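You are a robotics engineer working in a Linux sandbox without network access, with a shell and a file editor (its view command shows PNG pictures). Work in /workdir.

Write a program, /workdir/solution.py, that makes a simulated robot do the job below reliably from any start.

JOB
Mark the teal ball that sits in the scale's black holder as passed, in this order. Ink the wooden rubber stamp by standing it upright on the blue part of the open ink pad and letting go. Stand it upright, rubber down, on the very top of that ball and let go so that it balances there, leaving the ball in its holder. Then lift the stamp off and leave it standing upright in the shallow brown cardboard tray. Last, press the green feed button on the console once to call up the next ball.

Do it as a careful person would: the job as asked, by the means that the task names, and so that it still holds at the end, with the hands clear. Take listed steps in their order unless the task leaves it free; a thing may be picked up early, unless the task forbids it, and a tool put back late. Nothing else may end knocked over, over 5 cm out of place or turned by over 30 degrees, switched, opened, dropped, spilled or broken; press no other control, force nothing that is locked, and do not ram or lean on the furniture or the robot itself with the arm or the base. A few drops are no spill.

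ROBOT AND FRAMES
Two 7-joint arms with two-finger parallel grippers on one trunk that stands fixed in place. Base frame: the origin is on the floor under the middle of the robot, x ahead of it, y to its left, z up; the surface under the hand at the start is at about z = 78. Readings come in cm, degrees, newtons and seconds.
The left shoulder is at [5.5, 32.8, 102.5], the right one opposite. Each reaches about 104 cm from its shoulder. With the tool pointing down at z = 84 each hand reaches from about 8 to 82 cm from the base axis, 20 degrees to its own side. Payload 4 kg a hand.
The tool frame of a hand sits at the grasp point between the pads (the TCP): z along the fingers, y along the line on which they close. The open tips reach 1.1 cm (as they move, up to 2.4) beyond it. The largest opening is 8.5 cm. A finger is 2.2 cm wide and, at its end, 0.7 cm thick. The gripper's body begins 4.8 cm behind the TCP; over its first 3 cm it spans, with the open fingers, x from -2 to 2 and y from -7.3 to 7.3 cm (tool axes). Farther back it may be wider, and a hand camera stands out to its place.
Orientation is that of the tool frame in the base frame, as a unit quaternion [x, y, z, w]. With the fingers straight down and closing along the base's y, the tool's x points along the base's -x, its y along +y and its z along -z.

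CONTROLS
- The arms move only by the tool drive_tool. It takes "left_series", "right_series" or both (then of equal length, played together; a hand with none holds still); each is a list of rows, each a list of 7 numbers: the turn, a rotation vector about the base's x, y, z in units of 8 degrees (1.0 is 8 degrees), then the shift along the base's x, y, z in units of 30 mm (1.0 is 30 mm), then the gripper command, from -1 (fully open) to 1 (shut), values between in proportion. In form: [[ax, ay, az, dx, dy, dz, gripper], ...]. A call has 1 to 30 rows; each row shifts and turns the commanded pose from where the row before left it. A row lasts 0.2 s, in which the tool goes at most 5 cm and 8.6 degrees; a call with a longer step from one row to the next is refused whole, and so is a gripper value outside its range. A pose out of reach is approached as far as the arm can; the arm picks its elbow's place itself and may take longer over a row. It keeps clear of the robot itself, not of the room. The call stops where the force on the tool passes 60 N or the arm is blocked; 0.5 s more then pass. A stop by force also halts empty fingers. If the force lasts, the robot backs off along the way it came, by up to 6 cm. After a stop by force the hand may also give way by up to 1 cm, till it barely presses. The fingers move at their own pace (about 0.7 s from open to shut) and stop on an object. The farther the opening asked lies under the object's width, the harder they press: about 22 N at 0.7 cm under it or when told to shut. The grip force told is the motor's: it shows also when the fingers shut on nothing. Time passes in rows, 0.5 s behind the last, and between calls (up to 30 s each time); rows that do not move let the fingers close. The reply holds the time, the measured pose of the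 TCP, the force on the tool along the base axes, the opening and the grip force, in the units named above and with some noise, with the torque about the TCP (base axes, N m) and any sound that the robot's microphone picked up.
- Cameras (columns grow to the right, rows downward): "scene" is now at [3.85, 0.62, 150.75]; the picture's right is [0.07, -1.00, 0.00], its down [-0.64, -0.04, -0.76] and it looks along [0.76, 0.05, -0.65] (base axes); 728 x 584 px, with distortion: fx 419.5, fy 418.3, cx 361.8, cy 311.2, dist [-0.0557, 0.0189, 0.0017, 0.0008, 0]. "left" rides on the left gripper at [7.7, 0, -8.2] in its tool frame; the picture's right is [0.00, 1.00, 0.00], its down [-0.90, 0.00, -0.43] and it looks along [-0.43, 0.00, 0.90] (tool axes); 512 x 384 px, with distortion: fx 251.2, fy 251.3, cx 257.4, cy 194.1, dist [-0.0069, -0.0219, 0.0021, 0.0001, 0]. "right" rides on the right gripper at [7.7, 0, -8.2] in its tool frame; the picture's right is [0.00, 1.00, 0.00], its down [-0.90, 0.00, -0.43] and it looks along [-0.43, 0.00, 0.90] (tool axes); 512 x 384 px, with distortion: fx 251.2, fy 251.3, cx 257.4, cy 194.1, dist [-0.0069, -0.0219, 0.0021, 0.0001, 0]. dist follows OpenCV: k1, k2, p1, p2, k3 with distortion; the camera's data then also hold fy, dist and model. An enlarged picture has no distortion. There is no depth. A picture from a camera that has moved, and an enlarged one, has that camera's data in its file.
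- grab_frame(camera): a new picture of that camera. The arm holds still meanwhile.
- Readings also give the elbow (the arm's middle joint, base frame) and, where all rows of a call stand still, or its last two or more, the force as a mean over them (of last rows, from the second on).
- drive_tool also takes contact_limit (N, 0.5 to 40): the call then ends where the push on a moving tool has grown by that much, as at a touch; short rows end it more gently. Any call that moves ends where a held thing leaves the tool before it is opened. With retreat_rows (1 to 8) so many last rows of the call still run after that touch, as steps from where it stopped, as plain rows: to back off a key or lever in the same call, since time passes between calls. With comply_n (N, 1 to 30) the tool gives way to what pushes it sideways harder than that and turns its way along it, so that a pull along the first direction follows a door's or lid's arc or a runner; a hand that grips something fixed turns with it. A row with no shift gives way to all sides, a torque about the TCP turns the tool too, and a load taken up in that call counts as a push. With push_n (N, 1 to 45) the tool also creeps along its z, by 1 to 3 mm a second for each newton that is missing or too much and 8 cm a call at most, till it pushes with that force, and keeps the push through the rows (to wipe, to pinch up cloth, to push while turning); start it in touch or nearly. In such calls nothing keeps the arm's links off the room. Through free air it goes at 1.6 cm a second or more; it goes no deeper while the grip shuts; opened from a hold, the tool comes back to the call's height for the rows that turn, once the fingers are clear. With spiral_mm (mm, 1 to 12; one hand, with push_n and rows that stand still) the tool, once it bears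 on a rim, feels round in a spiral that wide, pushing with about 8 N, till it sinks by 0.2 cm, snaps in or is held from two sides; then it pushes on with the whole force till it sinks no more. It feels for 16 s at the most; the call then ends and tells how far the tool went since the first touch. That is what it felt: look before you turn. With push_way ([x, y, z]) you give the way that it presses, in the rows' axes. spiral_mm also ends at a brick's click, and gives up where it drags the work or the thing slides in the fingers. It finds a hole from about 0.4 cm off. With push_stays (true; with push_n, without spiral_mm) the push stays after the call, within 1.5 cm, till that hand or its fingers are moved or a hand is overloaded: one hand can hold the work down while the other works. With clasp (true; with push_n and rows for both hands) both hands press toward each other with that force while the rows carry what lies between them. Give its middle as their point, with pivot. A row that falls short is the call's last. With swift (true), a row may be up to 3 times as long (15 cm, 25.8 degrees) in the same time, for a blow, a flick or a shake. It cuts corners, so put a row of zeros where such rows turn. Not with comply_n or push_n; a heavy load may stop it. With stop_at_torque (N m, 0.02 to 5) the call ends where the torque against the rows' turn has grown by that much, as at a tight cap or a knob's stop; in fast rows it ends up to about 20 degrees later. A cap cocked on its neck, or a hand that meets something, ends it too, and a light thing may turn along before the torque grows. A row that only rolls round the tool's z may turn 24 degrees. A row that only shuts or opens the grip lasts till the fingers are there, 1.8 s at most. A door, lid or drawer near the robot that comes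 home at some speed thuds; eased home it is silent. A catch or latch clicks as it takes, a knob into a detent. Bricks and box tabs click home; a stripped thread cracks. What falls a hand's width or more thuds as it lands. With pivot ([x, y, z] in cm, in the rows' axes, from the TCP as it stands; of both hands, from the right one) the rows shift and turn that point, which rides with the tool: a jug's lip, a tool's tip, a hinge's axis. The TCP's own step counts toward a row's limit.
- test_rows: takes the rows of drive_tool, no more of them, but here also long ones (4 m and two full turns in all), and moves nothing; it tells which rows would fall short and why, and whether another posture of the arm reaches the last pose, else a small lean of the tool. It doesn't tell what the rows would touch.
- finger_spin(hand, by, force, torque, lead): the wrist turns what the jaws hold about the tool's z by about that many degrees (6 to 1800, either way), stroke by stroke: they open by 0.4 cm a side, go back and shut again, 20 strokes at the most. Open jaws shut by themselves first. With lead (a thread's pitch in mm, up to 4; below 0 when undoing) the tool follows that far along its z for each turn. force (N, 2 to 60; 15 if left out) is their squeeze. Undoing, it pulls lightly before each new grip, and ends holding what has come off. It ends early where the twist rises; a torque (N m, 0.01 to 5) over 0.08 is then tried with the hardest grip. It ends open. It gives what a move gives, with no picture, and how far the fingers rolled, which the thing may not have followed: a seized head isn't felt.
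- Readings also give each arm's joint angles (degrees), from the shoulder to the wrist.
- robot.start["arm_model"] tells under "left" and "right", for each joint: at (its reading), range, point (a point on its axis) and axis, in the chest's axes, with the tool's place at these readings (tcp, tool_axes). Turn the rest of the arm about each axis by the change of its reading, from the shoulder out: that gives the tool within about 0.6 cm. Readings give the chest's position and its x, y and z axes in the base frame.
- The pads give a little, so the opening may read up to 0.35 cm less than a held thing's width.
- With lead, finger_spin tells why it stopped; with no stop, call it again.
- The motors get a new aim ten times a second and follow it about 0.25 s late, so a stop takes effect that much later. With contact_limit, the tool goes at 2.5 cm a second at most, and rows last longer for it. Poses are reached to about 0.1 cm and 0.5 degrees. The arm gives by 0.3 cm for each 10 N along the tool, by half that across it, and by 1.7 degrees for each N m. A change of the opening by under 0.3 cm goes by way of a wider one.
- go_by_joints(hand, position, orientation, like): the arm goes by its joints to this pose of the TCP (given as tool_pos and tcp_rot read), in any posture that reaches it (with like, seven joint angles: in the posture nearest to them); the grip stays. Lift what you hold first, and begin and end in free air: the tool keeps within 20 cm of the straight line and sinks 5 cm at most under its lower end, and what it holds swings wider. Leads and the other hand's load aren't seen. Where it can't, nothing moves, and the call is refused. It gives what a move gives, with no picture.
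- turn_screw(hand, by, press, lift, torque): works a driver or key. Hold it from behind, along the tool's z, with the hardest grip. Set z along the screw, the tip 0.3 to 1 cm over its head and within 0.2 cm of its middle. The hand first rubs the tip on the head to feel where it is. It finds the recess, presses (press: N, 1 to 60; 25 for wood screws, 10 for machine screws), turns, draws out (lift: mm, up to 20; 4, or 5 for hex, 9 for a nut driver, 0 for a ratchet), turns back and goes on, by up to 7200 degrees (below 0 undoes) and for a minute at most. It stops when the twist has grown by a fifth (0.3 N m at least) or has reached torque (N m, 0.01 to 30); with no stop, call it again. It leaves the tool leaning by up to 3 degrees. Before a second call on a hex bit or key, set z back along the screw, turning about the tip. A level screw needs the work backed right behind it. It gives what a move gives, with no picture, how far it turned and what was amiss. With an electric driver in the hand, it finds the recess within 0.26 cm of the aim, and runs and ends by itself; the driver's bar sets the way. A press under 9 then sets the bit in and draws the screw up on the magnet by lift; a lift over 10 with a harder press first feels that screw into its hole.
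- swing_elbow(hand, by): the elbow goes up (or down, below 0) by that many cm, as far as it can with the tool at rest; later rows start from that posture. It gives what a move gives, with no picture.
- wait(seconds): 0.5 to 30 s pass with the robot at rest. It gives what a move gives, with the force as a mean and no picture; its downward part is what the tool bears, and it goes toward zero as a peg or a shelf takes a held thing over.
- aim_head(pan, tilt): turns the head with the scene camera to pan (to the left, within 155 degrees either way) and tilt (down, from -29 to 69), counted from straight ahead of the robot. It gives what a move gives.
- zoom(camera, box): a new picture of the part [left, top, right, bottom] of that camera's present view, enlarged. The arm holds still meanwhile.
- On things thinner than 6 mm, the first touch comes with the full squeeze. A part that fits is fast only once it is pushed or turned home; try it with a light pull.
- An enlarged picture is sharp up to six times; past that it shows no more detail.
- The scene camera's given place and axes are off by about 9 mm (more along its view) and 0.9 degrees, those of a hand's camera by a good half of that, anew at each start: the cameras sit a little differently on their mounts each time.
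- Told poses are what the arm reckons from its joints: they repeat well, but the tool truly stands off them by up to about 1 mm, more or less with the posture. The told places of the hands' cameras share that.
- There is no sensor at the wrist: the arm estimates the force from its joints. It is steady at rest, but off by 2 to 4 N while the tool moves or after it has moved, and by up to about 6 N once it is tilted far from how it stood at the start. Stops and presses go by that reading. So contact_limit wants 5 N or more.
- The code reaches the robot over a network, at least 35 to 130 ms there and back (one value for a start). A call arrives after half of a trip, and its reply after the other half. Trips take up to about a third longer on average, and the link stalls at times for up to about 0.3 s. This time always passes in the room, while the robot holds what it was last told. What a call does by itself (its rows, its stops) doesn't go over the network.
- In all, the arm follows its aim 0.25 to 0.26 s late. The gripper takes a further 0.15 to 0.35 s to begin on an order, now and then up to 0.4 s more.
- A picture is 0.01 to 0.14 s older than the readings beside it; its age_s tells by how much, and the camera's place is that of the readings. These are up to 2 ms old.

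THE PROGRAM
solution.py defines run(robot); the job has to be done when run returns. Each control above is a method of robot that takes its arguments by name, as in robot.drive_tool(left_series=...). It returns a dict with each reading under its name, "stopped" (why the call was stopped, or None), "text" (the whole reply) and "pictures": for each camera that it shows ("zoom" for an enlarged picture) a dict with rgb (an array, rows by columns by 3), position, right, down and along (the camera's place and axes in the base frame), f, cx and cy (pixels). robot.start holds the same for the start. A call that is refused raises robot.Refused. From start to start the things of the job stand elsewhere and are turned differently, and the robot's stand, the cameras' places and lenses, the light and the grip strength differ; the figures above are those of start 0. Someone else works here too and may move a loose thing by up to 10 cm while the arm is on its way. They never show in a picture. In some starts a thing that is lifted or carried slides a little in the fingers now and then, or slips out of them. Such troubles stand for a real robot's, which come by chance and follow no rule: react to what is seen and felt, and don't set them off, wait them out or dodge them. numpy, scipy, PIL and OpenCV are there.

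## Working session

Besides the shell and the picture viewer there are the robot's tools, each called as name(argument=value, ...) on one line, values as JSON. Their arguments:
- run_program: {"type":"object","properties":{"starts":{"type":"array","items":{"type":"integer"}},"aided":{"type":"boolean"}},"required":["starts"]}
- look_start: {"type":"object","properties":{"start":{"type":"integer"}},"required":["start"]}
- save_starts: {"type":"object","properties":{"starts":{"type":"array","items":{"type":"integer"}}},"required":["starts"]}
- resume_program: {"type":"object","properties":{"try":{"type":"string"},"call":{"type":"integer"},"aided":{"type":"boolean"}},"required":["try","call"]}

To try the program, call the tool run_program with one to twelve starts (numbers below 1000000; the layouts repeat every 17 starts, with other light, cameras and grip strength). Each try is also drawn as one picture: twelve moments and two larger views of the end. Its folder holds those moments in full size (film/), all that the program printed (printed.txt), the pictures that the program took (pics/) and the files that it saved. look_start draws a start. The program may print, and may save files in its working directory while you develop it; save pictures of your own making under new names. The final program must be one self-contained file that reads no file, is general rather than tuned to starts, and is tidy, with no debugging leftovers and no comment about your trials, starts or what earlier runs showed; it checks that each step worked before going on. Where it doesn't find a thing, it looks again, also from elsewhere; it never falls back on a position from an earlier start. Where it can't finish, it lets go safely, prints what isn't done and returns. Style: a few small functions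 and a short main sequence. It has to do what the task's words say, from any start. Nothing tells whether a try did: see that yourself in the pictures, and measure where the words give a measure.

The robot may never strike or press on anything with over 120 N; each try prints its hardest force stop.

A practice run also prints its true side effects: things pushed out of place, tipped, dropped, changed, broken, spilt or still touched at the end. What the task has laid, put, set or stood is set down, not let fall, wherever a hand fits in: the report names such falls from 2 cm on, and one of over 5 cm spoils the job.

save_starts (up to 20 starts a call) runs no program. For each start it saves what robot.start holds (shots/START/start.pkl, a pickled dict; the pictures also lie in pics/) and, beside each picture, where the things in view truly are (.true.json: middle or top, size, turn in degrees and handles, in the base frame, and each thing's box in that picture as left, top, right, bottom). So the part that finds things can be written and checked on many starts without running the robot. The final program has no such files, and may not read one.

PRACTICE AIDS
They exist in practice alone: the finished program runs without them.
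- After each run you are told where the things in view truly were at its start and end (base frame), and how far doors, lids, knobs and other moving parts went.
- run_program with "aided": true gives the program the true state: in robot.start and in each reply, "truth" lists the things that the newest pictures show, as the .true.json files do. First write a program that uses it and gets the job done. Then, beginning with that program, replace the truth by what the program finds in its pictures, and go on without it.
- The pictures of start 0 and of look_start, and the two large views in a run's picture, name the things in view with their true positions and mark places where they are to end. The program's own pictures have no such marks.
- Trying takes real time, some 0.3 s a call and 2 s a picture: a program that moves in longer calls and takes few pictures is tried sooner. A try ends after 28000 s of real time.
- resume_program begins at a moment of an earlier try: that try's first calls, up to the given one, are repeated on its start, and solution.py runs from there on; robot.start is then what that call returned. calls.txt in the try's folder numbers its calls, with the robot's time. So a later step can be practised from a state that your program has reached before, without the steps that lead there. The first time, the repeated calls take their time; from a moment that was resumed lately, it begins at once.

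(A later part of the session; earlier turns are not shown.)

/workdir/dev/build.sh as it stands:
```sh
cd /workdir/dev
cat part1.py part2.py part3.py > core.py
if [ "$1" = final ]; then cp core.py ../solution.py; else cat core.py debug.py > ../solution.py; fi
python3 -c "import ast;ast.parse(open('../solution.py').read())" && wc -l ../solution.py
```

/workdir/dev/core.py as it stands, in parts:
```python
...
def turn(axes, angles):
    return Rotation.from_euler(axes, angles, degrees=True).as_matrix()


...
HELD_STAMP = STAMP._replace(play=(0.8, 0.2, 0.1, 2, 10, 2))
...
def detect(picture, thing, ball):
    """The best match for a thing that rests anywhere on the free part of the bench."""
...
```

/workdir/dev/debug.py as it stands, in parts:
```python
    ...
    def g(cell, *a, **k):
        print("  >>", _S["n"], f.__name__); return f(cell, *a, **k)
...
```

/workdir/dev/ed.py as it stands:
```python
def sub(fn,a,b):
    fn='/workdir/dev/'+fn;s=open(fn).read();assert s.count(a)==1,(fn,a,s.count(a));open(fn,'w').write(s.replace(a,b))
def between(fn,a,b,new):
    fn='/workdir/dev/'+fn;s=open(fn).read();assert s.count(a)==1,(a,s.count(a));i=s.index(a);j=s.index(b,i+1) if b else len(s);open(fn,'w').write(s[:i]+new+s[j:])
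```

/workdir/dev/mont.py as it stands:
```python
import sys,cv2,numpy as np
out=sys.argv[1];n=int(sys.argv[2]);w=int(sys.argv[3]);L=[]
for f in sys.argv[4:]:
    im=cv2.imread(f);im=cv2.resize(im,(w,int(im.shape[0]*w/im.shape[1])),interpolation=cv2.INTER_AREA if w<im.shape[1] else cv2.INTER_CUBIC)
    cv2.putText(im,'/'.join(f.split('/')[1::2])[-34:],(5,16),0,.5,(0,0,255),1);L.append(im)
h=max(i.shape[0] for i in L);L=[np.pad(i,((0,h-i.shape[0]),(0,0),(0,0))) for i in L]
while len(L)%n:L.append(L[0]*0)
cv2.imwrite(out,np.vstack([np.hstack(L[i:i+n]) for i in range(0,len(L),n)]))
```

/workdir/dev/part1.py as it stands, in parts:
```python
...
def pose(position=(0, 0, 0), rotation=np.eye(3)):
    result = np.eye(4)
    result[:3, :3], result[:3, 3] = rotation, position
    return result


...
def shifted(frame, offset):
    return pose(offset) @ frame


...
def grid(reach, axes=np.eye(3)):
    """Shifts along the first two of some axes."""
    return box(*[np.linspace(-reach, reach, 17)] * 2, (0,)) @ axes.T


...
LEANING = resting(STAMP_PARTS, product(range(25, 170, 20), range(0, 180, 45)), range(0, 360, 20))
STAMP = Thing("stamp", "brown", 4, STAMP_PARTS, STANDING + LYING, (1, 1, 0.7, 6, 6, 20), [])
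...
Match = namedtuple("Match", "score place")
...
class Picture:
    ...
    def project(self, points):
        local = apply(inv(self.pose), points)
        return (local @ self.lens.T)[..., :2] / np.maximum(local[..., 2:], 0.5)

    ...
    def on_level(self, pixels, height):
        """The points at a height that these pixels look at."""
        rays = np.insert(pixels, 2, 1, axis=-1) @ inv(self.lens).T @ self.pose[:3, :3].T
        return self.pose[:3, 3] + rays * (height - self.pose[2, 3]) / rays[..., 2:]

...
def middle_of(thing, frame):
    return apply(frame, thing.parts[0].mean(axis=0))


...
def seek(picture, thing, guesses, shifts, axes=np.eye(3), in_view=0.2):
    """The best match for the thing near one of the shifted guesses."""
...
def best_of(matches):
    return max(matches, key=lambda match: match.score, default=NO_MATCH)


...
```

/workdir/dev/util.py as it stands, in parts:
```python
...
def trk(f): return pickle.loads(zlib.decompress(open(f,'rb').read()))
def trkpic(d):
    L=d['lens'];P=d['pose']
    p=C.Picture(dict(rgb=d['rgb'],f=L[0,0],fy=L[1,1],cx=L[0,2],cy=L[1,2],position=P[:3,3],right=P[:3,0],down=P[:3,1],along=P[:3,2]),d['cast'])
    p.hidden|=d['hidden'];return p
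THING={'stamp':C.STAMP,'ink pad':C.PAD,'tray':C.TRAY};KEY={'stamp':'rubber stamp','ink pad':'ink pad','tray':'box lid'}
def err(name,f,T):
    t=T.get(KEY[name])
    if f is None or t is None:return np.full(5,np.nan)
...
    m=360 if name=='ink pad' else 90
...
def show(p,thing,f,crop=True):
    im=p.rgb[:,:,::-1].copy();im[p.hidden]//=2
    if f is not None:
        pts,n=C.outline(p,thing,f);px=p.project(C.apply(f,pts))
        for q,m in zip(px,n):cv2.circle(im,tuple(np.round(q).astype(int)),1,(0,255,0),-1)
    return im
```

```bash
cd /workdir; cat dev/part3.py; cat dev/debug.py
```

```text
# ------------------------------------------------------------------ the robot

class Cell:
    """The robot's right hand and cameras, and what they have learnt about the work cell."""

    def __init__(self, robot):
        self.robot, self.reading = robot, robot.start
        self.planner = Planner(robot.start)
        self.places = self.planner.places
        pictures = robot.start["pictures"]
        self.casts = {name: np.median(chroma(data["rgb"]), axis=(0, 1))
                      for name, data in pictures.items()}
        self.mount = inv(self.tool) @ camera_pose(pictures["right"])
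        self.correction = np.eye(4)     # the hand camera's true pose in its told one
        self.sightings = []             # told camera poses, each with the ball as seen from it
        self.opening = WIDEST
        self.held = None                # the stamp's pose in the tool frame
        self.way_out = None             # where to draw back to before going elsewhere
        self.failed_grips = []

    @property
    def tool(self):
        axes = Rotation.from_quat(self.reading["right_tcp_rot"]).as_matrix()
        return pose(self.reading["right_tool_pos"], axes)

    @property
    def joints(self):
        return np.array(self.reading["right_joint angles"])

    @property
    def ball(self):
        return self.planner.ball

    def call(self, control, **arguments):
        """Use a control of the robot, and notice if the stamp has left the fingers."""
        try:
            reply = getattr(self.robot, control)(**arguments)
        except self.robot.Refused as refusal:
            raise Trouble(f"{control} was refused: {refusal}") from None
        self.reading = {**self.reading, "heard": "", **reply}
        if self.held is not None and self.reading["right_width"] < 0.8:
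            self.held = None
            raise Trouble("the stamp slipped out of the fingers")
        return self.reading

    def drive(self, *targets, step=2.5, **options):
        """Move the tool in straight lines through some poses, until something stops it."""
        rows = []
        for here, there in zip((self.tool, *targets), targets):
            shift = there[:3, 3] - here[:3, 3]
            swing = Rotation.from_matrix(there[:3, :3] @ here[:3, :3].T).as_rotvec(degrees=True)
            count = int(max(norm(shift) / step, norm(swing) / 4)) + 1
            row = np.r_[swing / 8 / count, shift / 3 / count, 1 - 2 * self.opening / WIDEST]
            rows += [row.tolist()] * count
        for first in range(0, len(rows), 30):
            if self.call("drive_tool", right_series=rows[first:first + 30], **options)["stopped"]:
                break

    def feel_to(self, target):
        """Move the tool gently along a straight line that should be free."""
        self.drive(target, step=1.0, contact_limit=15)
        if norm(self.tool[:3, 3] - target[:3, 3]) > 0.8:
            raise Trouble("the hand was stopped on its way")

    def grip(self, opening):
        if opening != self.opening:
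            self.opening, self.held = opening, None
            self.call("drive_tool", right_series=[[0] * 6 + [1 - 2 * opening / WIDEST]] * 2)

    def draw_back(self):
        if self.way_out is not None:
            target, self.way_out = self.way_out, None
            self.drive(target)

    def travel(self, ways):
        """Go to the beginning of the best of these ways, and give its number."""
        postures, costs = self.planner.judge(ways)
        costs += effort(postures, self.joints)
        for best in zip(*np.unravel_index(costs.argsort(axis=None)[:8], costs.shape)):
            if costs[best] < np.inf and self.go_to(postures[best]):
                return best[0]
        raise OutOfReach("the arm cannot get there")

    def go_to(self, posture):
        """Go to a posture along a clear route; says whether there is one."""
        self.draw_back()
        load = None
        if self.held is not None:
            load, self.places[STAMP.name] = apply(self.held, UP), None
        route = self.planner.route(self.joints, posture, load)
        for waypoint in route:
            self.swing(waypoint)
        return len(route) > 0

    def swing(self, goal):
        """Go to a posture by the joints, in steps short enough to follow the planned line."""
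        start = self.joints
        count = int(np.ceil((abs(goal - start).max() - 0.5) / 45))
        for joints in np.linspace(start, goal, count + 1)[1:]:
            *_, position, axes = self.planner.forward(joints)
            reply = self.call("go_by_joints", hand="right", position=position.tolist(),
                              orientation=Rotation.from_matrix(axes).as_quat().tolist(),
                              like=joints.tolist())
            if reply["stopped"]:
                raise Trouble("the arm was stopped on its way")

    def window(self, point, radius):
        """The part of the hand camera's view that takes in a radius round a point."""
        lens = self.robot.start["pictures"]["right"]
        size = np.array(lens["rgb"].shape[1::-1])
        x, y, z = apply(inv(self.tool @ self.mount), point)
        half = size / 2 * np.clip(2 * lens["f"] * radius / z / size[1], 0.25, 0.98)
        middle = (lens["cx"], lens["cy"]) + lens["f"] * np.array([x, y]) / z
        middle = np.clip(middle, half + 1, size - half - 1)
        return np.r_[middle - half, middle + half].round().astype(int).tolist()

    def look(self, point=None, radius=0, past_stamp=True):
        """A picture from the hand, enlarged round a point if one is given."""
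        if point is None:
            data = self.call("grab_frame", camera="right")["pictures"]["right"]
        else:
            reply = self.call("zoom", camera="right", box=self.window(point, radius))
            data = reply["pictures"]["zoom"]
        picture = Picture(data, self.casts["right"], self.correction)
        picture.hidden |= picture.draw(finger_parts(self.reading["right_width"]), self.tool)
        if past_stamp and self.held is not None:
            picture.hidden |= grown(picture.draw(STAMP.parts, self.tool @ self.held), 8)
        return picture

    def look_from_head(self):
        reply = self.call("grab_frame", camera="scene")
        return Picture(reply["pictures"]["scene"], self.casts["scene"])

    def hover_over(self, point):
        """Take the hand's camera to a place, not always the same, with a good view of a point."""
        headings = self.planner.bearing(point) + self.planner.random.uniform(-90, 90, 12)
        self.travel([[viewpoint(point, pointing(heading, pitch), 40)]
                     for heading in headings for pitch in (45, 55, 65)])

    def find(self, name, detector, radius):
        """Search the bench with both cameras until an enlarged view from above shows the thing."""
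        for point, view in product((None, *SEARCH_POINTS), (self.look, self.look_from_head)):
            with suppress(OutOfReach):
                if point is not None and view == self.look:
                    self.hover_over(self.ball + point)
                score, place = detector(view())
                for hopeful in (0.45, 0.55):
                    if score > hopeful:
                        self.hover_over(place[:3, 3])
                        score, place = detector(self.look(place[:3, 3], radius))
                        if score > 0.72:
                            return self.note(name, place)
        raise Trouble(f"the {name} is not to be seen", weight=5)

    def note(self, name, place):
        """Remember where the hand's camera has just seen a thing, or that it has not."""
        if name == STAMP.name and place is not None:
            place = self.planner.grounded(place, (self.tool @ self.mount)[:3, 3])
        self.places[name] = place
        return place

    def place_of(self, thing):
        """Where a thing was last seen; if that is not known, it is searched for."""
        if self.places.get(thing.name) is None:
            self.find(thing.name, lambda view: detect(view, thing, self.ball), 2 * thing.size + 2)
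        return self.places[thing.name]

    def follow(self, thing):
        """Look whether a thing is still about where it was; gives its pose or None."""
        before = self.places[thing.name]
        picture = self.look(apply(before, 4 * UP), 6) if thing is STAMP else self.look()
        body = picture.draw(thing.parts[:1], before)
        if thing is STAMP or (body & ~picture.hidden).sum() > 0.2 * body.sum():
            score, place = seek(picture, thing, [before], grid(thing.size / 2))
            self.note(thing.name, place if score > 0.55 else None)
        return self.places[thing.name]

    def sight_ball(self, reach):
        """Measure the ball, and refine its place and the camera's from all such sightings."""
        picture = self.look(self.ball, BALL_RADIUS + reach + 1)
        found = measure_ball(picture, self.ball, reach)
        if found is None:
            return False
        told = picture.pose @ inv(self.correction)
        self.sightings.append((told, apply(inv(picture.pose), found)))

        def misfit(x):
            seen = [apply(told @ nudge(x[:6]), ball * (1 + x[6])) for told, ball in self.sightings]
            return np.r_[np.ravel(seen - x[7:]) / 0.06, x[:6] / 0.4, x[6] / 0.003]

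        x = least_squares(misfit, np.r_[np.zeros(7), found]).x
        self.correction, self.planner.ball = nudge(x[:6]), x[7:]
        return True

    def check_hold(self):
        """Measure how the stamp has slid across the line of sight, or swung about its knob."""
        stamp, axes = self.tool @ self.held, self.tool[:3, :3] @ turn("y", -43)
        picture = self.look(apply(stamp, 4 * UP), 5.5, past_stamp=False)
        knob, slides = pose(middle_of(STAMP, stamp), axes), grid(2, axes * (1, 0.1, 0))
        swings = [knob @ pose(rotation=turn("y", s)) @ inv(knob) @ stamp for s in range(-90, 91, 6)]
        slid, swung = (seek(picture, HELD_STAMP, poses, slides, axes) for poses in ([stamp], swings))
        score, place = slid if slid.score > swung.score - 0.12 else swung
        if score > 0.6:
            self.held = inv(self.tool) @ place


# ------------------------------------------------------------ handling the stamp

def crowding(cell, tool, opening):
    """A cost for a grip that leaves the fingertips no room, or that has failed before."""
    tips = box((-1.1, 0, 1.1), np.linspace(-1, 1, 9) * (opening / 2 + 0.7), (0, 2.1))
    lack = 0.3 - cell.planner.distances(apply(tool, tips))[:, 1:].min()
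    return 2000 * max(lack, 0) + 500 * sum(norm(tool - bad) < 0.7 for bad in cell.failed_grips)


def ways_down(spots, held):
    return [way_down(spot @ inv(held)) for spot in spots]


def choose_grip(cell, spots):
    """A grip on the stamp, with its posture; if possible one that can stand it on a spot."""
    stamp, planner = cell.place_of(STAMP), cell.planner
    grips, aims = grips_on(stamp), [spots, *planner.refuges()]
    starts, costs = planner.judge([way_in(tool) + way_up(tool) for tool, _ in grips])
    costs += effort(starts, cell.joints) / 3
    for i in np.flatnonzero(costs.min(axis=1) < np.inf):
        held = inv(grips[i][0]) @ stamp
        for regrips, targets in enumerate(aims):
            ends, setting = planner.judge(ways_down(targets, held))
            if setting.min() < np.inf:
                break
        costs[i] += (setting + effort(starts[i, :, None, None], ends)).min(axis=(1, 2))
        costs[i] += 400 * regrips + 300 * abs(held[1, 2]) + crowding(cell, *grips[i])
    best = np.unravel_index(costs.argmin(), costs.shape)
    if costs[best] > 3000:
        cell.places[STAMP.name] = None
        raise Trouble("the stamp lies where the hand cannot take it", weight=4)
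    return *grips[best[0]], starts[best]


def close_in(cell, tool, opening):
    """Bring the open fingers round the stamp while watching it; says whether it stayed put."""
    grip = inv(cell.places[STAMP.name]) @ tool
    for distance in (4, 0):
        stamp = cell.follow(STAMP)
        if stamp is None or norm((stamp @ grip - tool)[:3, 3]) > 2.5:
            return False
        target = pose((stamp @ grip)[:3, 3], tool[:3, :3])
        cell.way_out, cell.opening = entry(target), OPEN if distance else opening
        cell.feel_to(entry(target, distance))
    return True


def pick_up(cell, spots):
    """Take the stamp from wherever it stands or lies, to stand it on one of the spots."""
    for _ in range(4):
        tool, opening, posture = choose_grip(cell, spots)
        cell.failed_grips.append(tool)
        if cell.go_to(posture) and close_in(cell, tool, opening):
            break
        cell.draw_back()
    else:
        raise Trouble("the fingers did not get round the stamp")
    cell.grip(SHUT)
    if not 1.1 < cell.reading["right_width"] < 3.5:
        raise Trouble("the fingers did not close on the stamp's handle")
    cell.held = inv(cell.tool) @ cell.places[STAMP.name]
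    cell.failed_grips, cell.way_out = [], None
    cell.drive(*way_up(cell.tool))
    cell.check_hold()


def carry(cell, spots):
    """Carry the stamp to just above the best of these spots, and give that spot."""
    ways = ways_down(spots, cell.held)
    best = cell.travel(ways)
    cell.way_out, cell.places[STAMP.name] = cell.tool, spots[best]
    cell.drive(*ways[best][1:-2])
    return spots[best]


def set_down(cell, spot):
    """Lower the stamp on to a spot until it touches, let go and draw back."""
    cell.check_hold()
    target = spot @ inv(cell.held)
    if tilt(inv(target) @ cell.tool) > 15:
        raise Trouble("the stamp has swung in the fingers")
    cell.drive(shifted(target, 0.7 * UP), step=0.5, contact_limit=10)
    for _ in range(2):
        cell.drive(shifted(target, -6 * UP), step=0.1, contact_limit=5)
        if cell.tool[2, 3] < target[2, 3] + 0.4:
            break
    cell.places[STAMP.name] = cell.tool @ cell.held
    cell.way_out = entry(cell.tool)
    cell.grip(OPEN)
    cell.draw_back()
    cell.call("wait", seconds=1.5)


def standing_stamp(cell, where):
    stamp = cell.follow(STAMP)
    if stamp is None or tilt(stamp) > 8:
        raise Trouble(f"the stamp is not standing {where}")
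    return stamp


def stand_on(cell, thing, angles, reach):
    """Stand the stamp on the pad or in the tray, wherever that is by then, and check it."""
    pick_up(cell, spots_on(cell.place_of(thing), angles))
    for _ in range(4):
        base = cell.place_of(thing)
        spot = carry(cell, spots_on(base, angles))
        found = cell.follow(thing)
        if found is not None and norm((found - base)[:3, 3]) < 2:
            break
    else:
        raise Trouble(f"the {thing.name} does not stay in its place")
    set_down(cell, found @ inv(base) @ spot)
    stamp = standing_stamp(cell, f"on the {thing.name}")
    cell.follow(thing)
    foot = apply(inv(cell.place_of(thing)) @ stamp, STAMP.parts[-1])
    if (abs(foot[:, :2]) > reach).any():
        raise Trouble(f"the stamp is not wholly on the {thing.name}")


def free_hand(cell):
    """Put a stamp that is still held on a free part of the bench, and open the hand."""
    if cell.held is not None:
        standing, lying = cell.planner.refuges()
        possible = cell.planner.judge(ways_down(standing, cell.held))[1].min() < np.inf
        set_down(cell, carry(cell, standing if possible else lying))
    cell.grip(max(cell.opening, min(cell.reading["right_width"] + 2, OPEN)))
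    cell.draw_back()
    cell.grip(OPEN)


# ------------------------------------------------------------------ the steps

def get_ready(cell):
    """Find the ball, park the left arm and bring the right one inside the guard."""
    for pan in (None, -25, 25, 0):
        if pan is not None:
            cell.call("aim_head", pan=pan, tilt=35)
        cell.planner.ball = detect_ball(cell.look_from_head())
        if cell.ball is not None:
            break
    else:
        raise Trouble("the teal ball is not to be seen")
    shift = (PARKED - np.array(cell.reading["left_tool_pos"])) / 3 / 15
    cell.call("drive_tool", left_series=[[0, 0, 0, *shift.tolist(), -1]] * 15)
    post = cell.ball + STATION[0].mean(axis=0)
    if cell.tool[1, 3] < post[1]:
        cell.drive(shifted(cell.tool, (post[0] - 19 - cell.tool[0, 3], 0, 0)))


def calibrate(cell):
    """View the ball from several sides, which fixes both its place and the camera's."""
    for heading, pitch, roll, distance in BALL_VIEWS:
        bearing = cell.planner.bearing(cell.ball) + heading
        cell.travel([[viewpoint(cell.ball, pointing(bearing + h, p, roll), distance)]
                     for h in (0, -8, 8) for p in (pitch, 0.7 * pitch + 6)])
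        if not cell.sightings:
            found = detect_ball(cell.look())
            cell.planner.ball = cell.ball if found is None else found
        cell.sight_ball(1.5)
    if len(cell.sightings) < 3:
        raise Trouble("the ball's outline could not be measured")


def ink_stamp(cell):
    cell.place_of(TRAY)
    stand_on(cell, PAD, (0, 12, -12, 180, 192, 168), PAD_REACH)


def mark_ball(cell):
    spots = spots_on(pose(cell.ball + BALL_RADIUS * UP))
    pick_up(cell, spots)
    set_down(cell, carry(cell, spots))
    if norm((standing_stamp(cell, "on the ball") - spots[0])[:2, 3]) > 1:
        raise Trouble("the stamp is not on the very top of the ball")


def stow_stamp(cell):
    stand_on(cell, TRAY, range(0, 360, 15), TRAY_REACH)


def press_feed(cell):
    button = cell.find("feed button", detect_button, 12)[:3, 3]
    bearing = cell.planner.bearing(button)
    tools = [pose(button, pointing(bearing + heading, pitch)) @ pose((1.1, 0, -FINGER_REACH))
             for heading in range(-60, 1, 10) for pitch in (45, 55)]
    tool = tools[cell.travel([way_in(tool) for tool in tools])]
    before = cell.look()
    found = detect_button(before).place
    if found is not None:
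        tool = shifted(tool, found[:3, 3] - button)
    cell.way_out = cell.tool
    cell.grip(SHUT)
    cell.feel_to(shifted(tool, UP))
    cell.drive(shifted(tool, -UP), step=0.08, contact_limit=14)
    clicked = "click" in cell.reading["heard"]
    cell.drive(shifted(tool, 2 * UP))
    cell.draw_back()
    cell.grip(OPEN)
    lit, now = before.masks["green"], cell.look().masks["green"]
    if not clicked and (now & ~grown(lit, 3)).sum() < 0.05 * lit.sum():
        raise Trouble("the feeder did not answer the button")


def run(robot):
    steps = [get_ready, calibrate, ink_stamp, mark_ball, stow_stamp, press_feed]
    cell, done, patience = Cell(robot), 0, PATIENCE
    while done < len(steps) and patience > 0:
        try:
            free_hand(cell)
            steps[done](cell)
            done += 1
        except Trouble as trouble:
            print(f"{steps[done].__name__}: {trouble}")
            patience -= trouble.weight
            if steps[done] is mark_ball:    # fresh ink for the next attempt
                done -= 1
    with suppress(Trouble):
        free_hand(cell)
    for step in steps[max(done, 2):]:
        print("Not done:", step.__name__.replace("_", " "))


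# ---- DEBUG HOOKS (dev build only)
np.set_printoptions(precision=2, suppress=True, linewidth=220)
import time as _time
_call, _seek, _like, _sight, _run = Cell.call, seek, likeness, Cell.sight_ball, run
_S = {"n": 0, "truth": {}, "scores": [], "cell": None}
def yaw(frame): return np.degrees(np.arctan2(frame[1, 0], frame[0, 0]))
def _dcall(self, control, **a):
    _S["n"] += 1; _S["cell"] = self
    try:
        return _call(self, control, **a)
    finally:
        r = self.reading; _S["tool"] = self.tool; _S["cast"] = self.casts["right"]
        for t in reversed(r.get("truth") or []): _S["truth"][t["name"]] = t
        if control not in ("grab_frame", "zoom"):
            g = self.planner.gaps(self.joints) if self.ball is not None else np.zeros(1)
            ex = ("like", int(abs(self.joints - a["like"]).max())) if "like" in a else (a.get("contact_limit", ""),)
            print(_S["n"], control[:5], r["time"], self.tool[:3, 3], self.joints.round().astype(int), "gap %.1f@%d" % (g.min(), g.argmin()), "F", r["right_wrist_force"], "w", r["right_width"], *ex, r["stopped"] or "", r.get("heard", ""))
Cell.call = _dcall
def _err(name, f):
    key = {"stamp": "rubber stamp", "ink pad": "ink pad", "tray": "box lid"}[name]
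    t = _S["truth"].get(key)
    if f is None or t is None: return ""
    if name == "stamp": return "err %s yaw %.0f/%s tilt %s" % (apply(f, 3.7 * UP) - t["centre"], yaw(f), t.get("yaw"), t.get("tilt"))
    return "err %s yaw %.0f/%s" % (f[:2, 3] - t["top"][:2], yaw(f), t.get("yaw"))
def seek(picture, thing, guesses, shifts, axes=np.eye(3), in_view=0.2):
    t0 = _time.process_time()
    m = _seek(picture, thing, guesses, shifts, axes, in_view)
    s, l = m; f = l if s > 0.55 else None; least = 0
    kind = "held" if thing is HELD_STAMP else "detect" if in_view == 1 else "track"
    if kind == "held" and len(guesses) > 1: kind = "swing"
    if len(guesses) == len(LEANING) and shifts.max() == 2: kind = "lean"
    print("   ", _S["n"], kind, thing.name, "%.2f" % s, "" if l is None else "at %s d %s tilt %.1f" % (l[:3, 3], (l - guesses[len(guesses) // 2])[:3, 3] if in_view < 1 else "", tilt(l)), _err(thing.name, l), "cpu %.1f" % (_time.process_time() - t0))
    if kind == "swing": return m
    import pickle, zlib
    c = _S["cell"]
    open("trk_%03d_%s.pkz" % (_S["n"], kind), "wb").write(zlib.compress(pickle.dumps(dict(rgb=picture.rgb, lens=picture.lens, pose=picture.pose, hidden=picture.hidden, masks=picture.masks, cast=_S.get("cast"), guesses=guesses, shifts=shifts, axes=axes, in_view=in_view, least=least, kind=kind, thing=thing.name, truth=dict(_S["truth"]), tool=_S.get("tool"), found=f, ball=c.ball)), 1))
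    im = picture.rgb[:, :, ::-1].copy(); im[picture.hidden] //= 2
    if l is not None:
        for q in picture.project(apply(l, outline(picture, thing, l)[0])):
            cv2.circle(im, tuple(np.clip(np.round(q), -999, 9999).astype(int).tolist()), 1, (0, 255, 0) if f is not None else (0, 0, 255), -1)
    cv2.putText(im, "%s %s %.2f" % (kind, thing.name, s), (5, 36), 0, 0.5, (0, 255, 255))
    cv2.imwrite("dbg_%03d%s.jpg" % (_S["n"], "L" * (kind == "lean")), im)
    return m
def _dsight(self, reach):
    ok = _sight(self, reach); t = _S["truth"].get("soccer ball")
    c = self.correction
    print("   ", _S["n"], "ball", ok, self.ball, "" if t is None else self.ball - t["centre"], "corr", c[:3, 3], Rotation.from_matrix(c[:3, :3]).as_rotvec(degrees=True),
          "res", np.array([norm(apply(a @ c, b) - self.ball) for a, b in self.sightings]))
    return ok
Cell.sight_ball = _dsight
_button = detect_button
def detect_button(picture):
    m = _button(picture); f = m.place; t = _S["truth"].get("feed button")
    print("   ", _S["n"], "button", None if f is None else f[:3, 3], "" if f is None or t is None else f[:3, 3] - t["handles"][0])
    return m
_choose = choose_grip
def choose_grip(cell, spots):
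    t0 = _time.process_time(); tool, opening, posture = _choose(cell, spots); z = tool[:3, 2]
    print("   ", _S["n"], "grip heading %.0f pitch %.0f" % (np.degrees(np.arctan2(z[1], z[0])), -np.degrees(np.arcsin(z[2]))), "x_z %.2f" % tool[2, 0], "in stamp", (inv(cell.places["stamp"]) @ tool)[:3, 3], opening, "cpu %.1f" % (_time.process_time() - t0))
    return tool, opening, posture
def _named(f):
    def g(cell, *a, **k):
        print("  >>", _S["n"], f.__name__); return f(cell, *a, **k)
    g.__name__ = f.__name__
    return g
for _n in "get_ready calibrate ink_stamp mark_ball stow_stamp press_feed free_hand pick_up carry set_down".split():
    globals()[_n] = _named(globals()[_n])
def run(robot):
    import io, sys
    t = _time.process_time(); out = sys.stdout; sys.stdout = buf = io.StringIO()
    try:
        _run(robot)
    finally:
        sys.stdout = out; open("log.txt", "w").write(buf.getvalue())
        print("\n".join(l[:150] for l in buf.getvalue().splitlines() if l and not l[0].isdigit() and l[0] != " "))
        print("cpu %.0f" % (_time.process_time() - t))
```

```bash
cd /workdir; cat dev/t_det2.py; echo -----; cat dev/t_det2p.py; echo -----; cat dev/util.py; echo ----; cat dev/ed.py; ls runs; ls /tmp/*.pkl /tmp/det* 2>/dev/null
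```

```text
from util import *
from core import *
import core,time
fs=sorted(sum([glob.glob(f'/workdir/runs/{a}/trk_*detect*') for a in sys.argv[2:]],[]))[int(sys.argv[1])::2]
out=[]
for f in fs:
    d=trk(f);th=THING[d['thing']];t=d['truth'].get(KEY[d['thing']])
    if t is None:continue
    p=trkpic(d);t0=time.time();s,fr=detect(p,th,d['ball'])
    kind='head' if d['rgb'].shape[1]>600 else 'zoom' if d['lens'][0,0]>270 else 'hand'
    out.append((f[14:],d['thing'],kind,s,err(d['thing'],fr,d['truth']),t.get('tilt'),time.time()-t0))
pickle.dump(out,open(f'/tmp/det{sys.argv[1]}.pk','wb'))
-----
import pickle,numpy as np
np.set_printoptions(precision=1,suppress=True)
o=sorted(pickle.load(open('/tmp/det0.pk','rb'))+pickle.load(open('/tmp/det1.pk','rb')),key=lambda a:a[0])
for th in ('stamp','ink pad','tray'):
  for k in ('head','hand','zoom'):
    r=[a for a in o if a[1]==th and a[2]==k];tol={'head':5,'hand':3,'zoom':1.2}[k]
    g=np.array([np.linalg.norm(a[4][:3])<tol for a in r],bool);s=np.array([a[3] for a in r])
    if len(r):print(th,k,len(r),'true',g.sum(),(np.sort(s[g])[:6]*100).round(),'false',(np.sort(s[~g])[::-1][:10]*100).round(),'cpu %.1f'%np.mean([a[6] for a in r]))
for a in o:
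    if a[2]=='zoom' and (a[3]<.8 or not np.linalg.norm(a[4][:3])<.8 or abs(a[4][4])>6):print(a[0],a[1],'%.2f'%a[3],a[4],a[5])
-----
import sys,json,glob,pickle,zlib,cv2,numpy as np
sys.path.insert(0,'/workdir/dev')
import core as C
np.set_printoptions(precision=2,suppress=True,linewidth=200)
def yaw(frame): return np.degrees(np.arctan2(frame[1, 0], frame[0, 0]))
def data(f):
    d=json.load(open(f[:-4]+'.json'));d['rgb']=cv2.imread(f)[:,:,::-1].copy();return d
def cast(run,cam):
    return np.median(C.chroma(data(f'{run}/pics/000_{cam}.png')['rgb']),axis=(0,1))
def pic(f):
    run=f.rsplit('/',2)[0]
    return C.Picture(data(f),cast(run,'scene' if 'scene' in f else 'right'))
def truth(s):
    T={}
    for t in json.load(open(f'/workdir/shots/{s%17}/pics/000_scene.true.json'))['things']:T.setdefault(t['name'],t)
    return T
def topdown(p,ball,z=78,xr=(-50,15),yr=(-22,78),k=10):
    X,Y=np.meshgrid(np.arange(xr[1],xr[0],-1/k),np.arange(yr[1],yr[0],-1/k),indexing='ij')
    uv=p.project(np.dstack([X+ball[0],Y+ball[1],0*X+z])).astype(np.float32)
    im=cv2.remap(p.rgb[:,:,::-1],uv[...,0],uv[...,1],cv2.INTER_LINEAR)
    for x in range(xr[0],xr[1]+1):
        if x%10==0: r=int((xr[1]-x)*k);im[min(r,len(im)-1),::4]=(0,255,255);cv2.putText(im,str(x),(0,r-2),0,.45,(0,255,255))
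    for y in range(yr[0],yr[1]+1):
        if y%10==0: c=int((yr[1]-y)*k);im[::4,min(c,im.shape[1]-1)]=(0,255,255);cv2.putText(im,str(y),(c+2,12),0,.45,(0,255,255))
    return im
def trk(f): return pickle.loads(zlib.decompress(open(f,'rb').read()))
def trkpic(d):
    L=d['lens'];P=d['pose']
    p=C.Picture(dict(rgb=d['rgb'],f=L[0,0],fy=L[1,1],cx=L[0,2],cy=L[1,2],position=P[:3,3],right=P[:3,0],down=P[:3,1],along=P[:3,2]),d['cast'])
    p.hidden|=d['hidden'];return p
THING={'stamp':C.STAMP,'ink pad':C.PAD,'tray':C.TRAY};KEY={'stamp':'rubber stamp','ink pad':'ink pad','tray':'box lid'}
def err(name,f,T):
    t=T.get(KEY[name])
    if f is None or t is None:return np.full(5,np.nan)
    if name=='stamp':return np.r_[C.apply(f,3.7*C.UP)-t['centre'],(yaw(f)-t['yaw']+90)%180-90,C.tilt(f)-t['tilt']]
    m=360 if name=='ink pad' else 90
    return np.r_[f[:2,3]-t['top'][:2],0,(yaw(f)-t['yaw']+m/2)%m-m/2,0]
def show(p,thing,f,crop=True):
    im=p.rgb[:,:,::-1].copy();im[p.hidden]//=2
    if f is not None:
        pts,n=C.outline(p,thing,f);px=p.project(C.apply(f,pts))
        for q,m in zip(px,n):cv2.circle(im,tuple(np.round(q).astype(int)),1,(0,255,0),-1)
    return im
----
def sub(fn,a,b):
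    fn='/workdir/dev/'+fn;s=open(fn).read();assert s.count(a)==1,(fn,a,s.count(a));open(fn,'w').write(s.replace(a,b))
def between(fn,a,b,new):
    fn='/workdir/dev/'+fn;s=open(fn).read();assert s.count(a)==1,(a,s.count(a));i=s.index(a);j=s.index(b,i+1) if b else len(s);open(fn,'w').write(s[:i]+new+s[j:])
002_start0
003_start0
004_start0
005_start0
006_start0
007_start0
008_start1
008_start15
008_start3
008_start6
008_start9
009_start1
009_start3
009_start6
010_start0
011_start1
011_start15
011_start3
011_start6
012_start1
012_start15
012_start3
012_start6
013_start17
013_start19
013_start21
013_start22
/tmp/det0.pk
/tmp/det1.pk
```

```bash
cd /workdir/dev; python3 - <<'E'
from ed import *
between('part1.py','''    knob, middles = picture.project(middle_of(STAMP, match.place))''','''def detect_ball''','''    knob, guesses = picture.project(middle_of(STAMP, match.place)), []
    for rest in LEANING:
        middle = middle_of(STAMP, rest)
        sight = picture.on_level(knob, middle[2]) - picture.pose[:3, 3]
        if abs(rest[:3, 2] @ sight) < 0.75 * norm(sight):   # end on, it looks like any block
            guesses.append(shifted(rest, picture.pose[:3, 3] + sight - middle))
    score, place = seek(picture, STAMP, guesses, grid(2), in_view=1)
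    return best_of([match, Match(score - 0.05, place)])


''')
E
sh build.sh; (python3 t_det2.py 0 '011_*' '012_*' '013_*' & python3 t_det2.py 1 '011_*' '012_*' '013_*'; wait); python3 t_det2p.py
```

```text
1179 ../solution.py
stamp head 74 true 9 [61. 65. 67. 69. 70. 83.] false [78. 78. 78. 76. 76. 76. 67. 67. 67. 66.] cpu 4.5
stamp hand 169 true 103 [51. 58. 59. 59. 59. 69.] false [66. 66. 60. 59. 59. 58. 58. 58. 58. 57.] cpu 2.5
stamp zoom 114 true 108 [66. 66. 70. 72. 81. 82.] false [57. 49. 46. 45. 45. 39.] cpu 1.0
ink pad head 5 true 4 [50. 61. 86. 91.] false [9.] cpu 1.0
ink pad hand 14 true 9 [54. 84. 90. 92. 92. 93.] false [10.  8.  5.  5.  4.] cpu 0.6
ink pad zoom 12 true 12 [71. 85. 86. 86. 93. 93.] false [] cpu 0.8
tray head 12 true 12 [89. 91. 91. 93. 94. 94.] false [] cpu 0.6
tray hand 12 true 5 [ 7. 34. 35. 85. 94.] false [26. 21.  3.  2.  2.  2.  2.] cpu 0.3
tray zoom 10 true 10 [83. 83. 88. 89. 91. 91.] false [] cpu 0.4
012_start1/trk_166_detect.pkz stamp 0.49 [ 14.2  17.9   1.3 -11.4  20.7] 85
012_start1/trk_273_detect.pkz stamp 0.92 [ 0.3 -0.1 -0.8  0.3 -0.2] 89
012_start1/trk_283_detect.pkz stamp 0.91 [ 0.3 -0.1 -0.7  0.1 -0.1] 89
012_start1/trk_288_detect.pkz stamp 0.91 [ 0.3 -0.1 -0.8  0.   0.2] 89
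012_start1/trk_293_detect.pkz stamp 0.92 [ 0.3 -0.  -0.8  0.3 -0.6] 89
012_start15/trk_402_detect.pkz stamp 0.93 [ 0.2  0.1 -0.8 -1.   0.2] 89
012_start3/trk_030_detect.pkz ink pad 0.71 [0.1 0.1 0.  1.  0. ] None
012_start3/trk_163_detect.pkz stamp 0.45 [ 13.6   4.2 -27.8  51.1 -60.5] 63
012_start3/trk_170_detect.pkz stamp 0.57 [  6.4  15.7 -25.4 -81.4 -49.5] 53
012_start3/trk_176_detect.pkz stamp 0.46 [  4.5  21.2 -26.6  78.8  51.9] 54
012_start6/trk_034_detect.pkz stamp 0.45 [ -1.6  39.   -1.3 -76.7 106.3] 0
013_start19/trk_080_detect.pkz stamp 0.39 [  1.5  21.6  -0.6  79.9 -33. ] 142
013_start19/trk_083_detect.pkz stamp 0.66 [  0.1   0.3  -0.4   0.1 -10.5] 142
013_start19/trk_088_detect.pkz stamp 0.72 [  0.4   0.2  -0.5 -13.6  -8.1] 142
013_start19/trk_091_detect.pkz stamp 0.70 [  0.3   0.2  -0.4 -12.8  -7.5] 142
013_start19/trk_096_detect.pkz stamp 0.66 [ 0.2  0.1 -0.7 -0.6 -9.6] 142
013_start21/trk_064_detect.pkz stamp 0.96 [ 0.3 -0.1 -0.8 -0.7  0.5] 0
013_start22/trk_031_detect.pkz stamp 0.94 [ 0.1 -0.2 -0.8 -0.   0.5] 0
```

```bash
cd /workdir/dev; cat > t_showdet.py <<'E'
from util import *
from core import *
ims=[]
for f in sys.argv[1:]:
    d=trk(f);th=THING[d['thing']];p=trkpic(d);s,fr=detect(p,th,d['ball'])
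    im=show(p,th,fr);cv2.putText(im,'%s %.2f'%(f[-22:-10],s),(5,20),0,.6,(0,255,255),2)
    print(f,s,err(d['thing'],fr,d['truth']),d['truth'][KEY[d['thing']]])
    ims.append(cv2.resize(im,(512,384)))
while len(ims)%3:ims.append(0*ims[0])
cv2.imwrite('a.png',np.vstack([np.hstack(ims[i:i+3]) for i in range(0,len(ims),3)]))
E
R=../runs/013_start19; python3 t_showdet.py $R/trk_083_detect.pkz $R/trk_088_detect.pkz $R/trk_091_detect.pkz $R/trk_096_detect.pkz $R/trk_107_detect.pkz $R/trk_110_detect.pkz
```

```text
../runs/013_start19/trk_083_detect.pkz 0.6559644034243524 [  0.1    0.28  -0.44   0.11 -10.53] {'name': 'rubber stamp', 'centre': [56.3, 16.8, 81.4], 'size': [5.8, 3.0, 7.4], 'yaw': -172.0, 'tilt': 142, 'foot_top_z': [77.6, 85.3]}
../runs/013_start19/trk_088_detect.pkz 0.7152540344625319 [  0.37   0.22  -0.53 -13.62  -8.11] {'name': 'rubber stamp', 'centre': [56.3, 16.8, 81.4], 'size': [5.8, 3.0, 7.4], 'yaw': -172.0, 'tilt': 142, 'foot_top_z': [77.6, 85.3]}
../runs/013_start19/trk_091_detect.pkz 0.7001047339054508 [  0.33   0.18  -0.43 -12.84  -7.49] {'name': 'rubber stamp', 'centre': [56.3, 16.8, 81.4], 'size': [5.8, 3.0, 7.4], 'yaw': -172.0, 'tilt': 142, 'foot_top_z': [77.6, 85.3]}
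../runs/013_start19/trk_096_detect.pkz 0.6559773315890176 [ 0.19  0.12 -0.74 -0.57 -9.65] {'name': 'rubber stamp', 'centre': [56.3, 16.8, 81.4], 'size': [5.8, 3.0, 7.4], 'yaw': -172.0, 'tilt': 142, 'foot_top_z': [77.6, 85.3]}
../runs/013_start19/trk_107_detect.pkz 0.8583301452882166 [ 0.17  0.05 -0.5   0.04  0.93] {'name': 'rubber stamp', 'centre': [56.3, 16.8, 81.4], 'size': [5.8, 3.0, 7.4], 'yaw': -172.0, 'tilt': 142, 'foot_top_z': [77.6, 85.3]}
../runs/013_start19/trk_110_detect.pkz 0.8659693321660457 [ 0.14  0.03 -0.44  0.05  0.85] {'name': 'rubber stamp', 'centre': [56.3, 16.8, 81.4], 'size': [5.8, 3.0, 7.4], 'yaw': -172.0, 'tilt': 142, 'foot_top_z': [77.6, 85.3]}
```

View /workdir/dev/a.png

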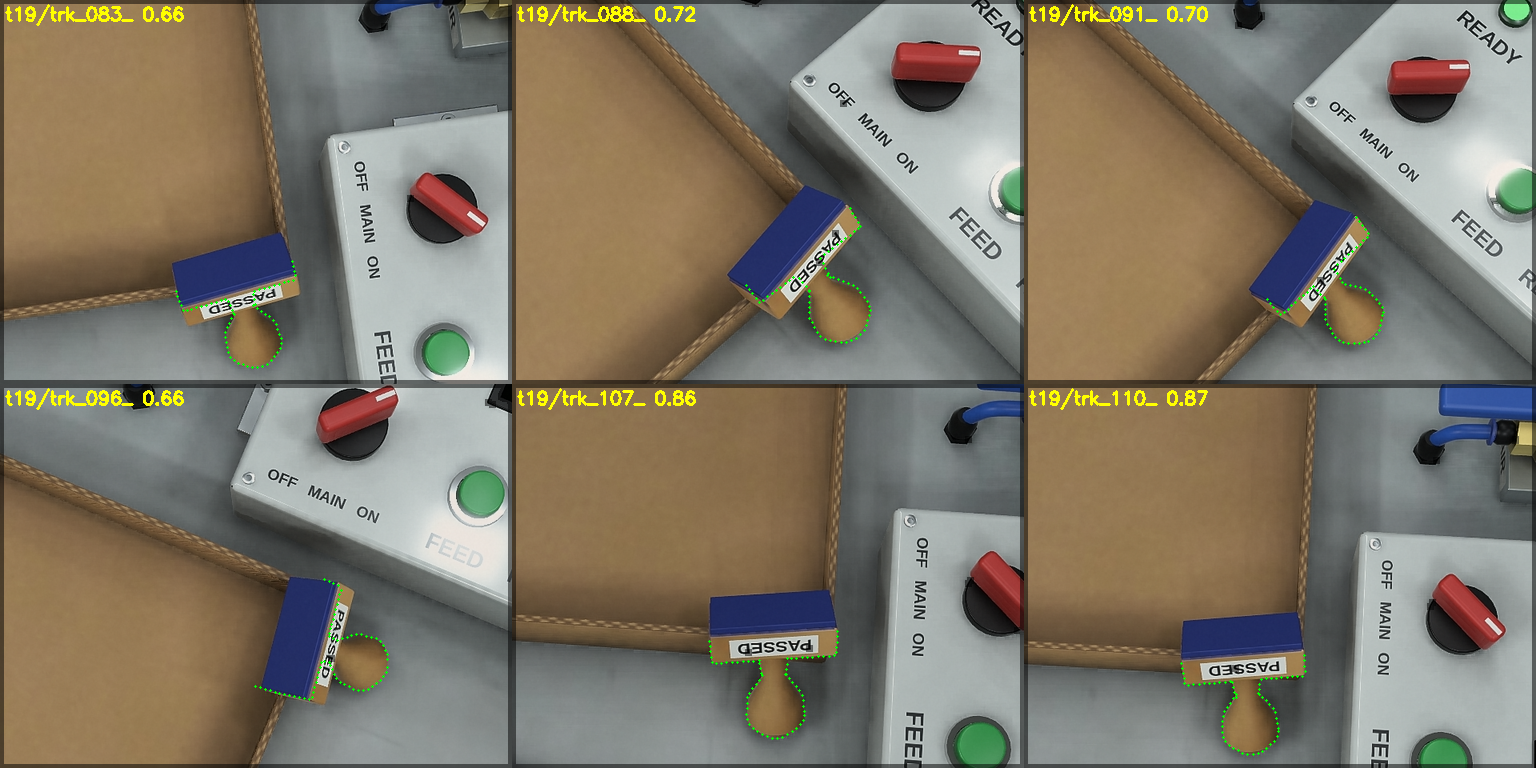

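```bash
cd /workdir/dev; python3 - <<'E'
from ed import *
sub('part3.py','for hopeful in (0.45, 0.55):','for hopeful in (0.45, 0.55, 0.6):')
sub('part3.py','if score > 0.72:','if score > 0.77:')
E
sh build.sh
cat > t_trk2.py <<'E'
from util import *
from core import *
fs=sorted(sum([glob.glob(f'/workdir/runs/{a}/trk_*track*') for a in sys.argv[1:]],[]))
out=[]
for f in fs:
    d=trk(f);th=THING[d['thing']];t=d['truth'].get(KEY[d['thing']])
    if t is None:continue
    p=trkpic(d);s,fr=seek(p,th,d['guesses'][:1],grid(th.size/2))
    out.append((f[14:],d['thing'],s,err(d['thing'],fr,d['truth']),t.get('tilt')))
for th in THING:
    r=[a for a in out if a[1]==th];g=np.array([np.linalg.norm(a[3][:3])<1.3 for a in r],bool);s=np.array([a[2] for a in r])
    print(th,len(r),'true',g.sum(),(np.sort(s[g])[:10]*100).round(),'false',(np.sort(s[~g])[::-1][:10]*100).round())
for a in out:
    if a[2]<.7 or not np.linalg.norm(a[3][:3])<.9: print(a[0],a[1],'%.2f'%a[2],a[3],a[4])
E
python3 t_trk2.py '011_*' '012_*' '013_*'; cat t_held2.py
```

```text
1179 ../solution.py
stamp 188 true 181 [52. 78. 82. 84. 84. 85. 85. 85. 85. 85.] false [73. 68. 64. 35. 14.  8.  0.]
ink pad 15 true 15 [68. 83. 83. 84. 84. 84. 85. 88. 88. 89.] false []
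tray 8 true 8 [96. 97. 97. 98. 98. 99. 99. 99.] false []
011_start1/trk_057_track.pkz ink pad 0.68 [ 0.06 -0.13  0.    0.04  0.  ] None
011_start15/trk_068_track.pkz stamp 0.64 [  1.18  -0.65  -1.01  89.14 -74.29] 89
011_start15/trk_070_track.pkz stamp 0.52 [  0.97   0.13   0.46  79.53 -72.21] 89
011_start3/trk_091_track.pkz stamp 0.78 [ 0.49  0.21 -0.8  -1.07  4.55] 0
011_start6/trk_048_track.pkz stamp 0.00 [ -8.28  -1.97   2.84   1.17 -93.88] 100
012_start6/trk_036_track.pkz stamp 0.08 [ -1.4   38.15  -0.36 -83.7  101.04] 0
013_start17/trk_088_track.pkz stamp 0.68 [ 0.63  0.47 -1.7  -3.35  1.53] 0
013_start19/trk_076_track.pkz stamp 0.35 [  1.41   0.49  -1.3  -74.04 -43.27] 142
013_start19/trk_100_track.pkz stamp 0.14 [   1.51   -1.28    0.08    1.35 -133.04] 142
013_start21/trk_120_track.pkz stamp 0.73 [ 0.68  0.37 -1.46 -0.56  2.46] 0
013_start22/trk_085_track.pkz stamp 0.87 [ 0.5   0.34 -0.88 -0.75  1.73] 0
from util import *
from core import *
fs=[f for f in sorted(sum([glob.glob(f'/workdir/runs/{a}/trk_*held*') for a in sys.argv[1:]],[]))]
E=[]
for f in fs:
    d=trk(f);p=trkpic(d);G=d['guesses'];stamp=G[len(G)//2];axes=d['tool'][:3,:3]@turn('y',-43)
    knob, slides = pose(middle_of(STAMP, stamp), axes), grid(2, axes * (1, 0.1, 0))
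    for swings, least in (([0], 0.8), (range(-90, 91, 6), 0.6)):
        guesses = [knob @ pose(rotation=turn("y", s)) @ inv(knob) @ stamp for s in swings]
        found = seek(p, HELD_STAMP, guesses, slides, axes, least=least)
        if found is not None:break
    e0,e=err('stamp',stamp,d['truth']),err('stamp',found,d['truth']);E.append(np.r_[e0,e])
    if not norm(e[:2])<.35 or abs(e[4])>5 or least<.7:print(f[14:],least,'before',e0,'after',e,d['truth']['rubber stamp']['tilt'])
E=np.array(E);print(len(E),np.sqrt(np.nanmean(E**2,axis=0)))
```

```bash
cd /workdir/dev; cat > t_held2.py <<'E'
from util import *
from core import *
fs=[f for f in sorted(sum([glob.glob(f'/workdir/runs/{a}/trk_*held*') for a in sys.argv[1:]],[]))]
E=[];S=[]
for f in fs:
    d=trk(f);p=trkpic(d);G=d['guesses'];stamp=G[len(G)//2];axes=d['tool'][:3,:3]@turn('y',-43)
    knob, slides = pose(middle_of(STAMP, stamp), axes), grid(2, axes * (1, 0.1, 0))
    swings = [knob @ pose(rotation=turn("y", s)) @ inv(knob) @ stamp for s in range(-90, 91, 6)]
    slid, swung = (seek(p, HELD_STAMP, poses, slides, axes) for poses in ([stamp], swings))
    score, found = slid if slid.score > swung.score - 0.12 else swung
    e0,e=err('stamp',stamp,d['truth']),err('stamp',found,d['truth']);E.append(np.r_[e0,e]);S.append(score)
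    if not norm(e[:2])<.4 or abs(e[4])>4 or score<.75 or score!=slid.score:print(f[14:],'%.2f %.2f'%(slid.score,swung.score),'before',e0,'after',e,d['truth']['rubber stamp']['tilt'])
E=np.array(E);print(len(E),np.sqrt(np.nanmean(E**2,axis=0)),np.sort(S)[:10])
E
python3 t_held2.py '012_*' '013_*'; python3 t_showdet.py ../runs/013_start17/trk_088_track.pkz >/dev/null 2>&1; python3 mont.py a.png 3 512 ../runs/013_start17/dbg_088.jpg ../runs/013_start21/dbg_120.jpg ../runs/013_start22/dbg_085.jpg
```

```text
012_start1/trk_052_held.pkz 0.53 0.65 before [-0.01  0.09 -0.1  -2.22 -0.45] after [-0.24  0.78 -0.09 -4.16  4.09] 7
012_start1/trk_080_held.pkz 0.83 0.85 before [-0.12  0.26 -0.17 -0.86 -2.63] after [-0.07  0.48 -0.21  5.62 -6.4 ] 8
012_start1/trk_118_held.pkz 0.66 0.87 before [-0.11  0.05 -0.05 -0.04  0.67] after [-0.12  0.65 -0.01 -1.96  1.88] 6
012_start1/trk_181_held.pkz 0.99 0.99 before [ 0.    0.01  0.11  0.61 -0.57] after [ 0.08 -0.02  0.05  0.59 -4.52] 85
012_start15/trk_057_held.pkz 0.77 0.79 before [-0.29  0.02 -0.94  2.14 -2.72] after [-0.63 -0.06 -0.64  0.14  0.39] 3
012_start15/trk_071_held.pkz 0.96 0.96 before [-0.04 -0.04 -0.14  2.39  1.76] after [-0.19 -0.   -0.1   0.22  4.03] 0
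012_start15/trk_110_held.pkz 0.96 0.97 before [-0.12  0.05 -0.04  2.79  2.24] after [-0.22  0.09 -0.06  0.51  4.09] 0
012_start15/trk_144_held.pkz 0.01 0.33 before [ 3.5  -0.21  4.1   9.11  7.64] after [  3.86  -0.44   2.9    8.1  -32.23] 81
012_start15/trk_180_held.pkz 0.94 0.94 before [-0.12  0.03 -0.1   3.14  1.99] after [-0.24  0.13 -0.05  0.52  4.23] 0
012_start15/trk_192_held.pkz 0.88 0.90 before [-0.19  0.14 -0.74  2.45 -3.73] after [-0.42  0.31 -0.45 -0.4  -1.4 ] 4
012_start15/trk_220_held.pkz 0.83 0.86 before [-0.24  0.08 -0.91  1.88 -3.79] after [-0.56  0.25 -0.55  0.49 -1.16] 4
012_start15/trk_234_held.pkz 0.94 0.95 before [-0.09  0.05 -0.05  2.72  2.17] after [-0.19  0.11 -0.05  0.14  4.43] 0
012_start15/trk_244_held.pkz 0.95 0.98 before [-0.25  0.15 -0.47  1.04 -2.6 ] after [-0.41  0.23 -0.28 -0.76 -2.12] 3
012_start15/trk_258_held.pkz 0.95 0.96 before [-0.07 -0.02 -0.03  2.48  2.01] after [-0.2   0.02 -0.03  0.1   4.29] 0
012_start15/trk_274_held.pkz 0.83 0.87 before [-0.28  0.1  -0.91  2.84 -3.78] after [-0.54  0.2  -0.6   0.85 -1.01] 4
012_start15/trk_314_held.pkz 0.73 0.73 before [  0.18  -0.19   0.6   -0.11 -15.5 ] after [  0.1   -0.23   0.28   0.4  -11.14] 122
012_start15/trk_447_held.pkz 0.89 0.89 before [-0.12  0.09 -0.05  3.06  1.5 ] after [-0.24  0.13 -0.05  0.35  4.14] 1
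012_start15/trk_455_held.pkz 0.91 0.92 before [-0.15  0.11 -0.74  0.95 -3.8 ] after [-0.37  0.25 -0.37 -0.48 -2.71] 4
012_start15/trk_469_held.pkz 0.90 0.93 before [-0.16  0.1  -0.09  3.56  2.71] after [-0.28  0.16 -0.09 -0.21  4.87] 0
012_start15/trk_475_held.pkz 0.82 0.86 before [-0.05  0.09 -0.84  3.94 -6.68] after [-0.47  0.35 -0.34  0.94 -3.51] 7
012_start15/trk_489_held.pkz 0.92 0.93 before [-0.17  0.06 -0.02  4.08  2.69] after [-0.27  0.14 -0.03  0.15  5.31] 0
012_start15/trk_499_held.pkz 0.90 0.90 before [-0.15  0.14 -0.56  2.86 -4.69] after [-0.33  0.3  -0.28  0.56 -3.56] 5
012_start15/trk_513_held.pkz 0.90 0.95 before [-0.12  0.08 -0.06  3.17  1.68] after [-0.22  0.22 -0.02  0.07  4.19] 1
012_start15/trk_533_held.pkz 0.93 0.93 before [-0.13  0.15 -0.51  1.92 -5.73] after [-0.26  0.32 -0.27 -0.31 -4.17] 6
012_start15/trk_549_held.pkz 0.74 0.74 before [-0.07  0.13  3.51 -3.74  3.19] after [ 0.39 -0.98  2.55 -0.74 13.15] 1
012_start15/trk_563_held.pkz 0.97 0.97 before [-0.07  0.07 -0.02 -3.74  2.74] after [-0.11  0.21 -0.04 -0.7   5.  ] 0
012_start3/trk_195_held.pkz 0.92 0.93 before [-0.08 -0.01 -0.07  2.54  2.15] after [-0.15  0.1  -0.06  0.62  4.09] 0
013_start21/trk_042_held.pkz 0.54 0.84 before [ 0.16  0.03  0.   -0.25 -0.91] after [ 0.13  0.07 -0.06 -0.16 -0.35] 1
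013_start22/trk_061_held.pkz 0.93 0.94 before [ 0.43 -0.16 -0.68  0.02 -3.91] after [ 0.41 -0.16 -0.68 -0.3  -3.96] 4
91 [0.39 0.1  0.64 1.99 2.75 0.45 0.21 0.46 1.49 4.52] [0.33 0.65 0.73 0.74 0.76 0.77 0.8  0.81 0.82 0.83]
```

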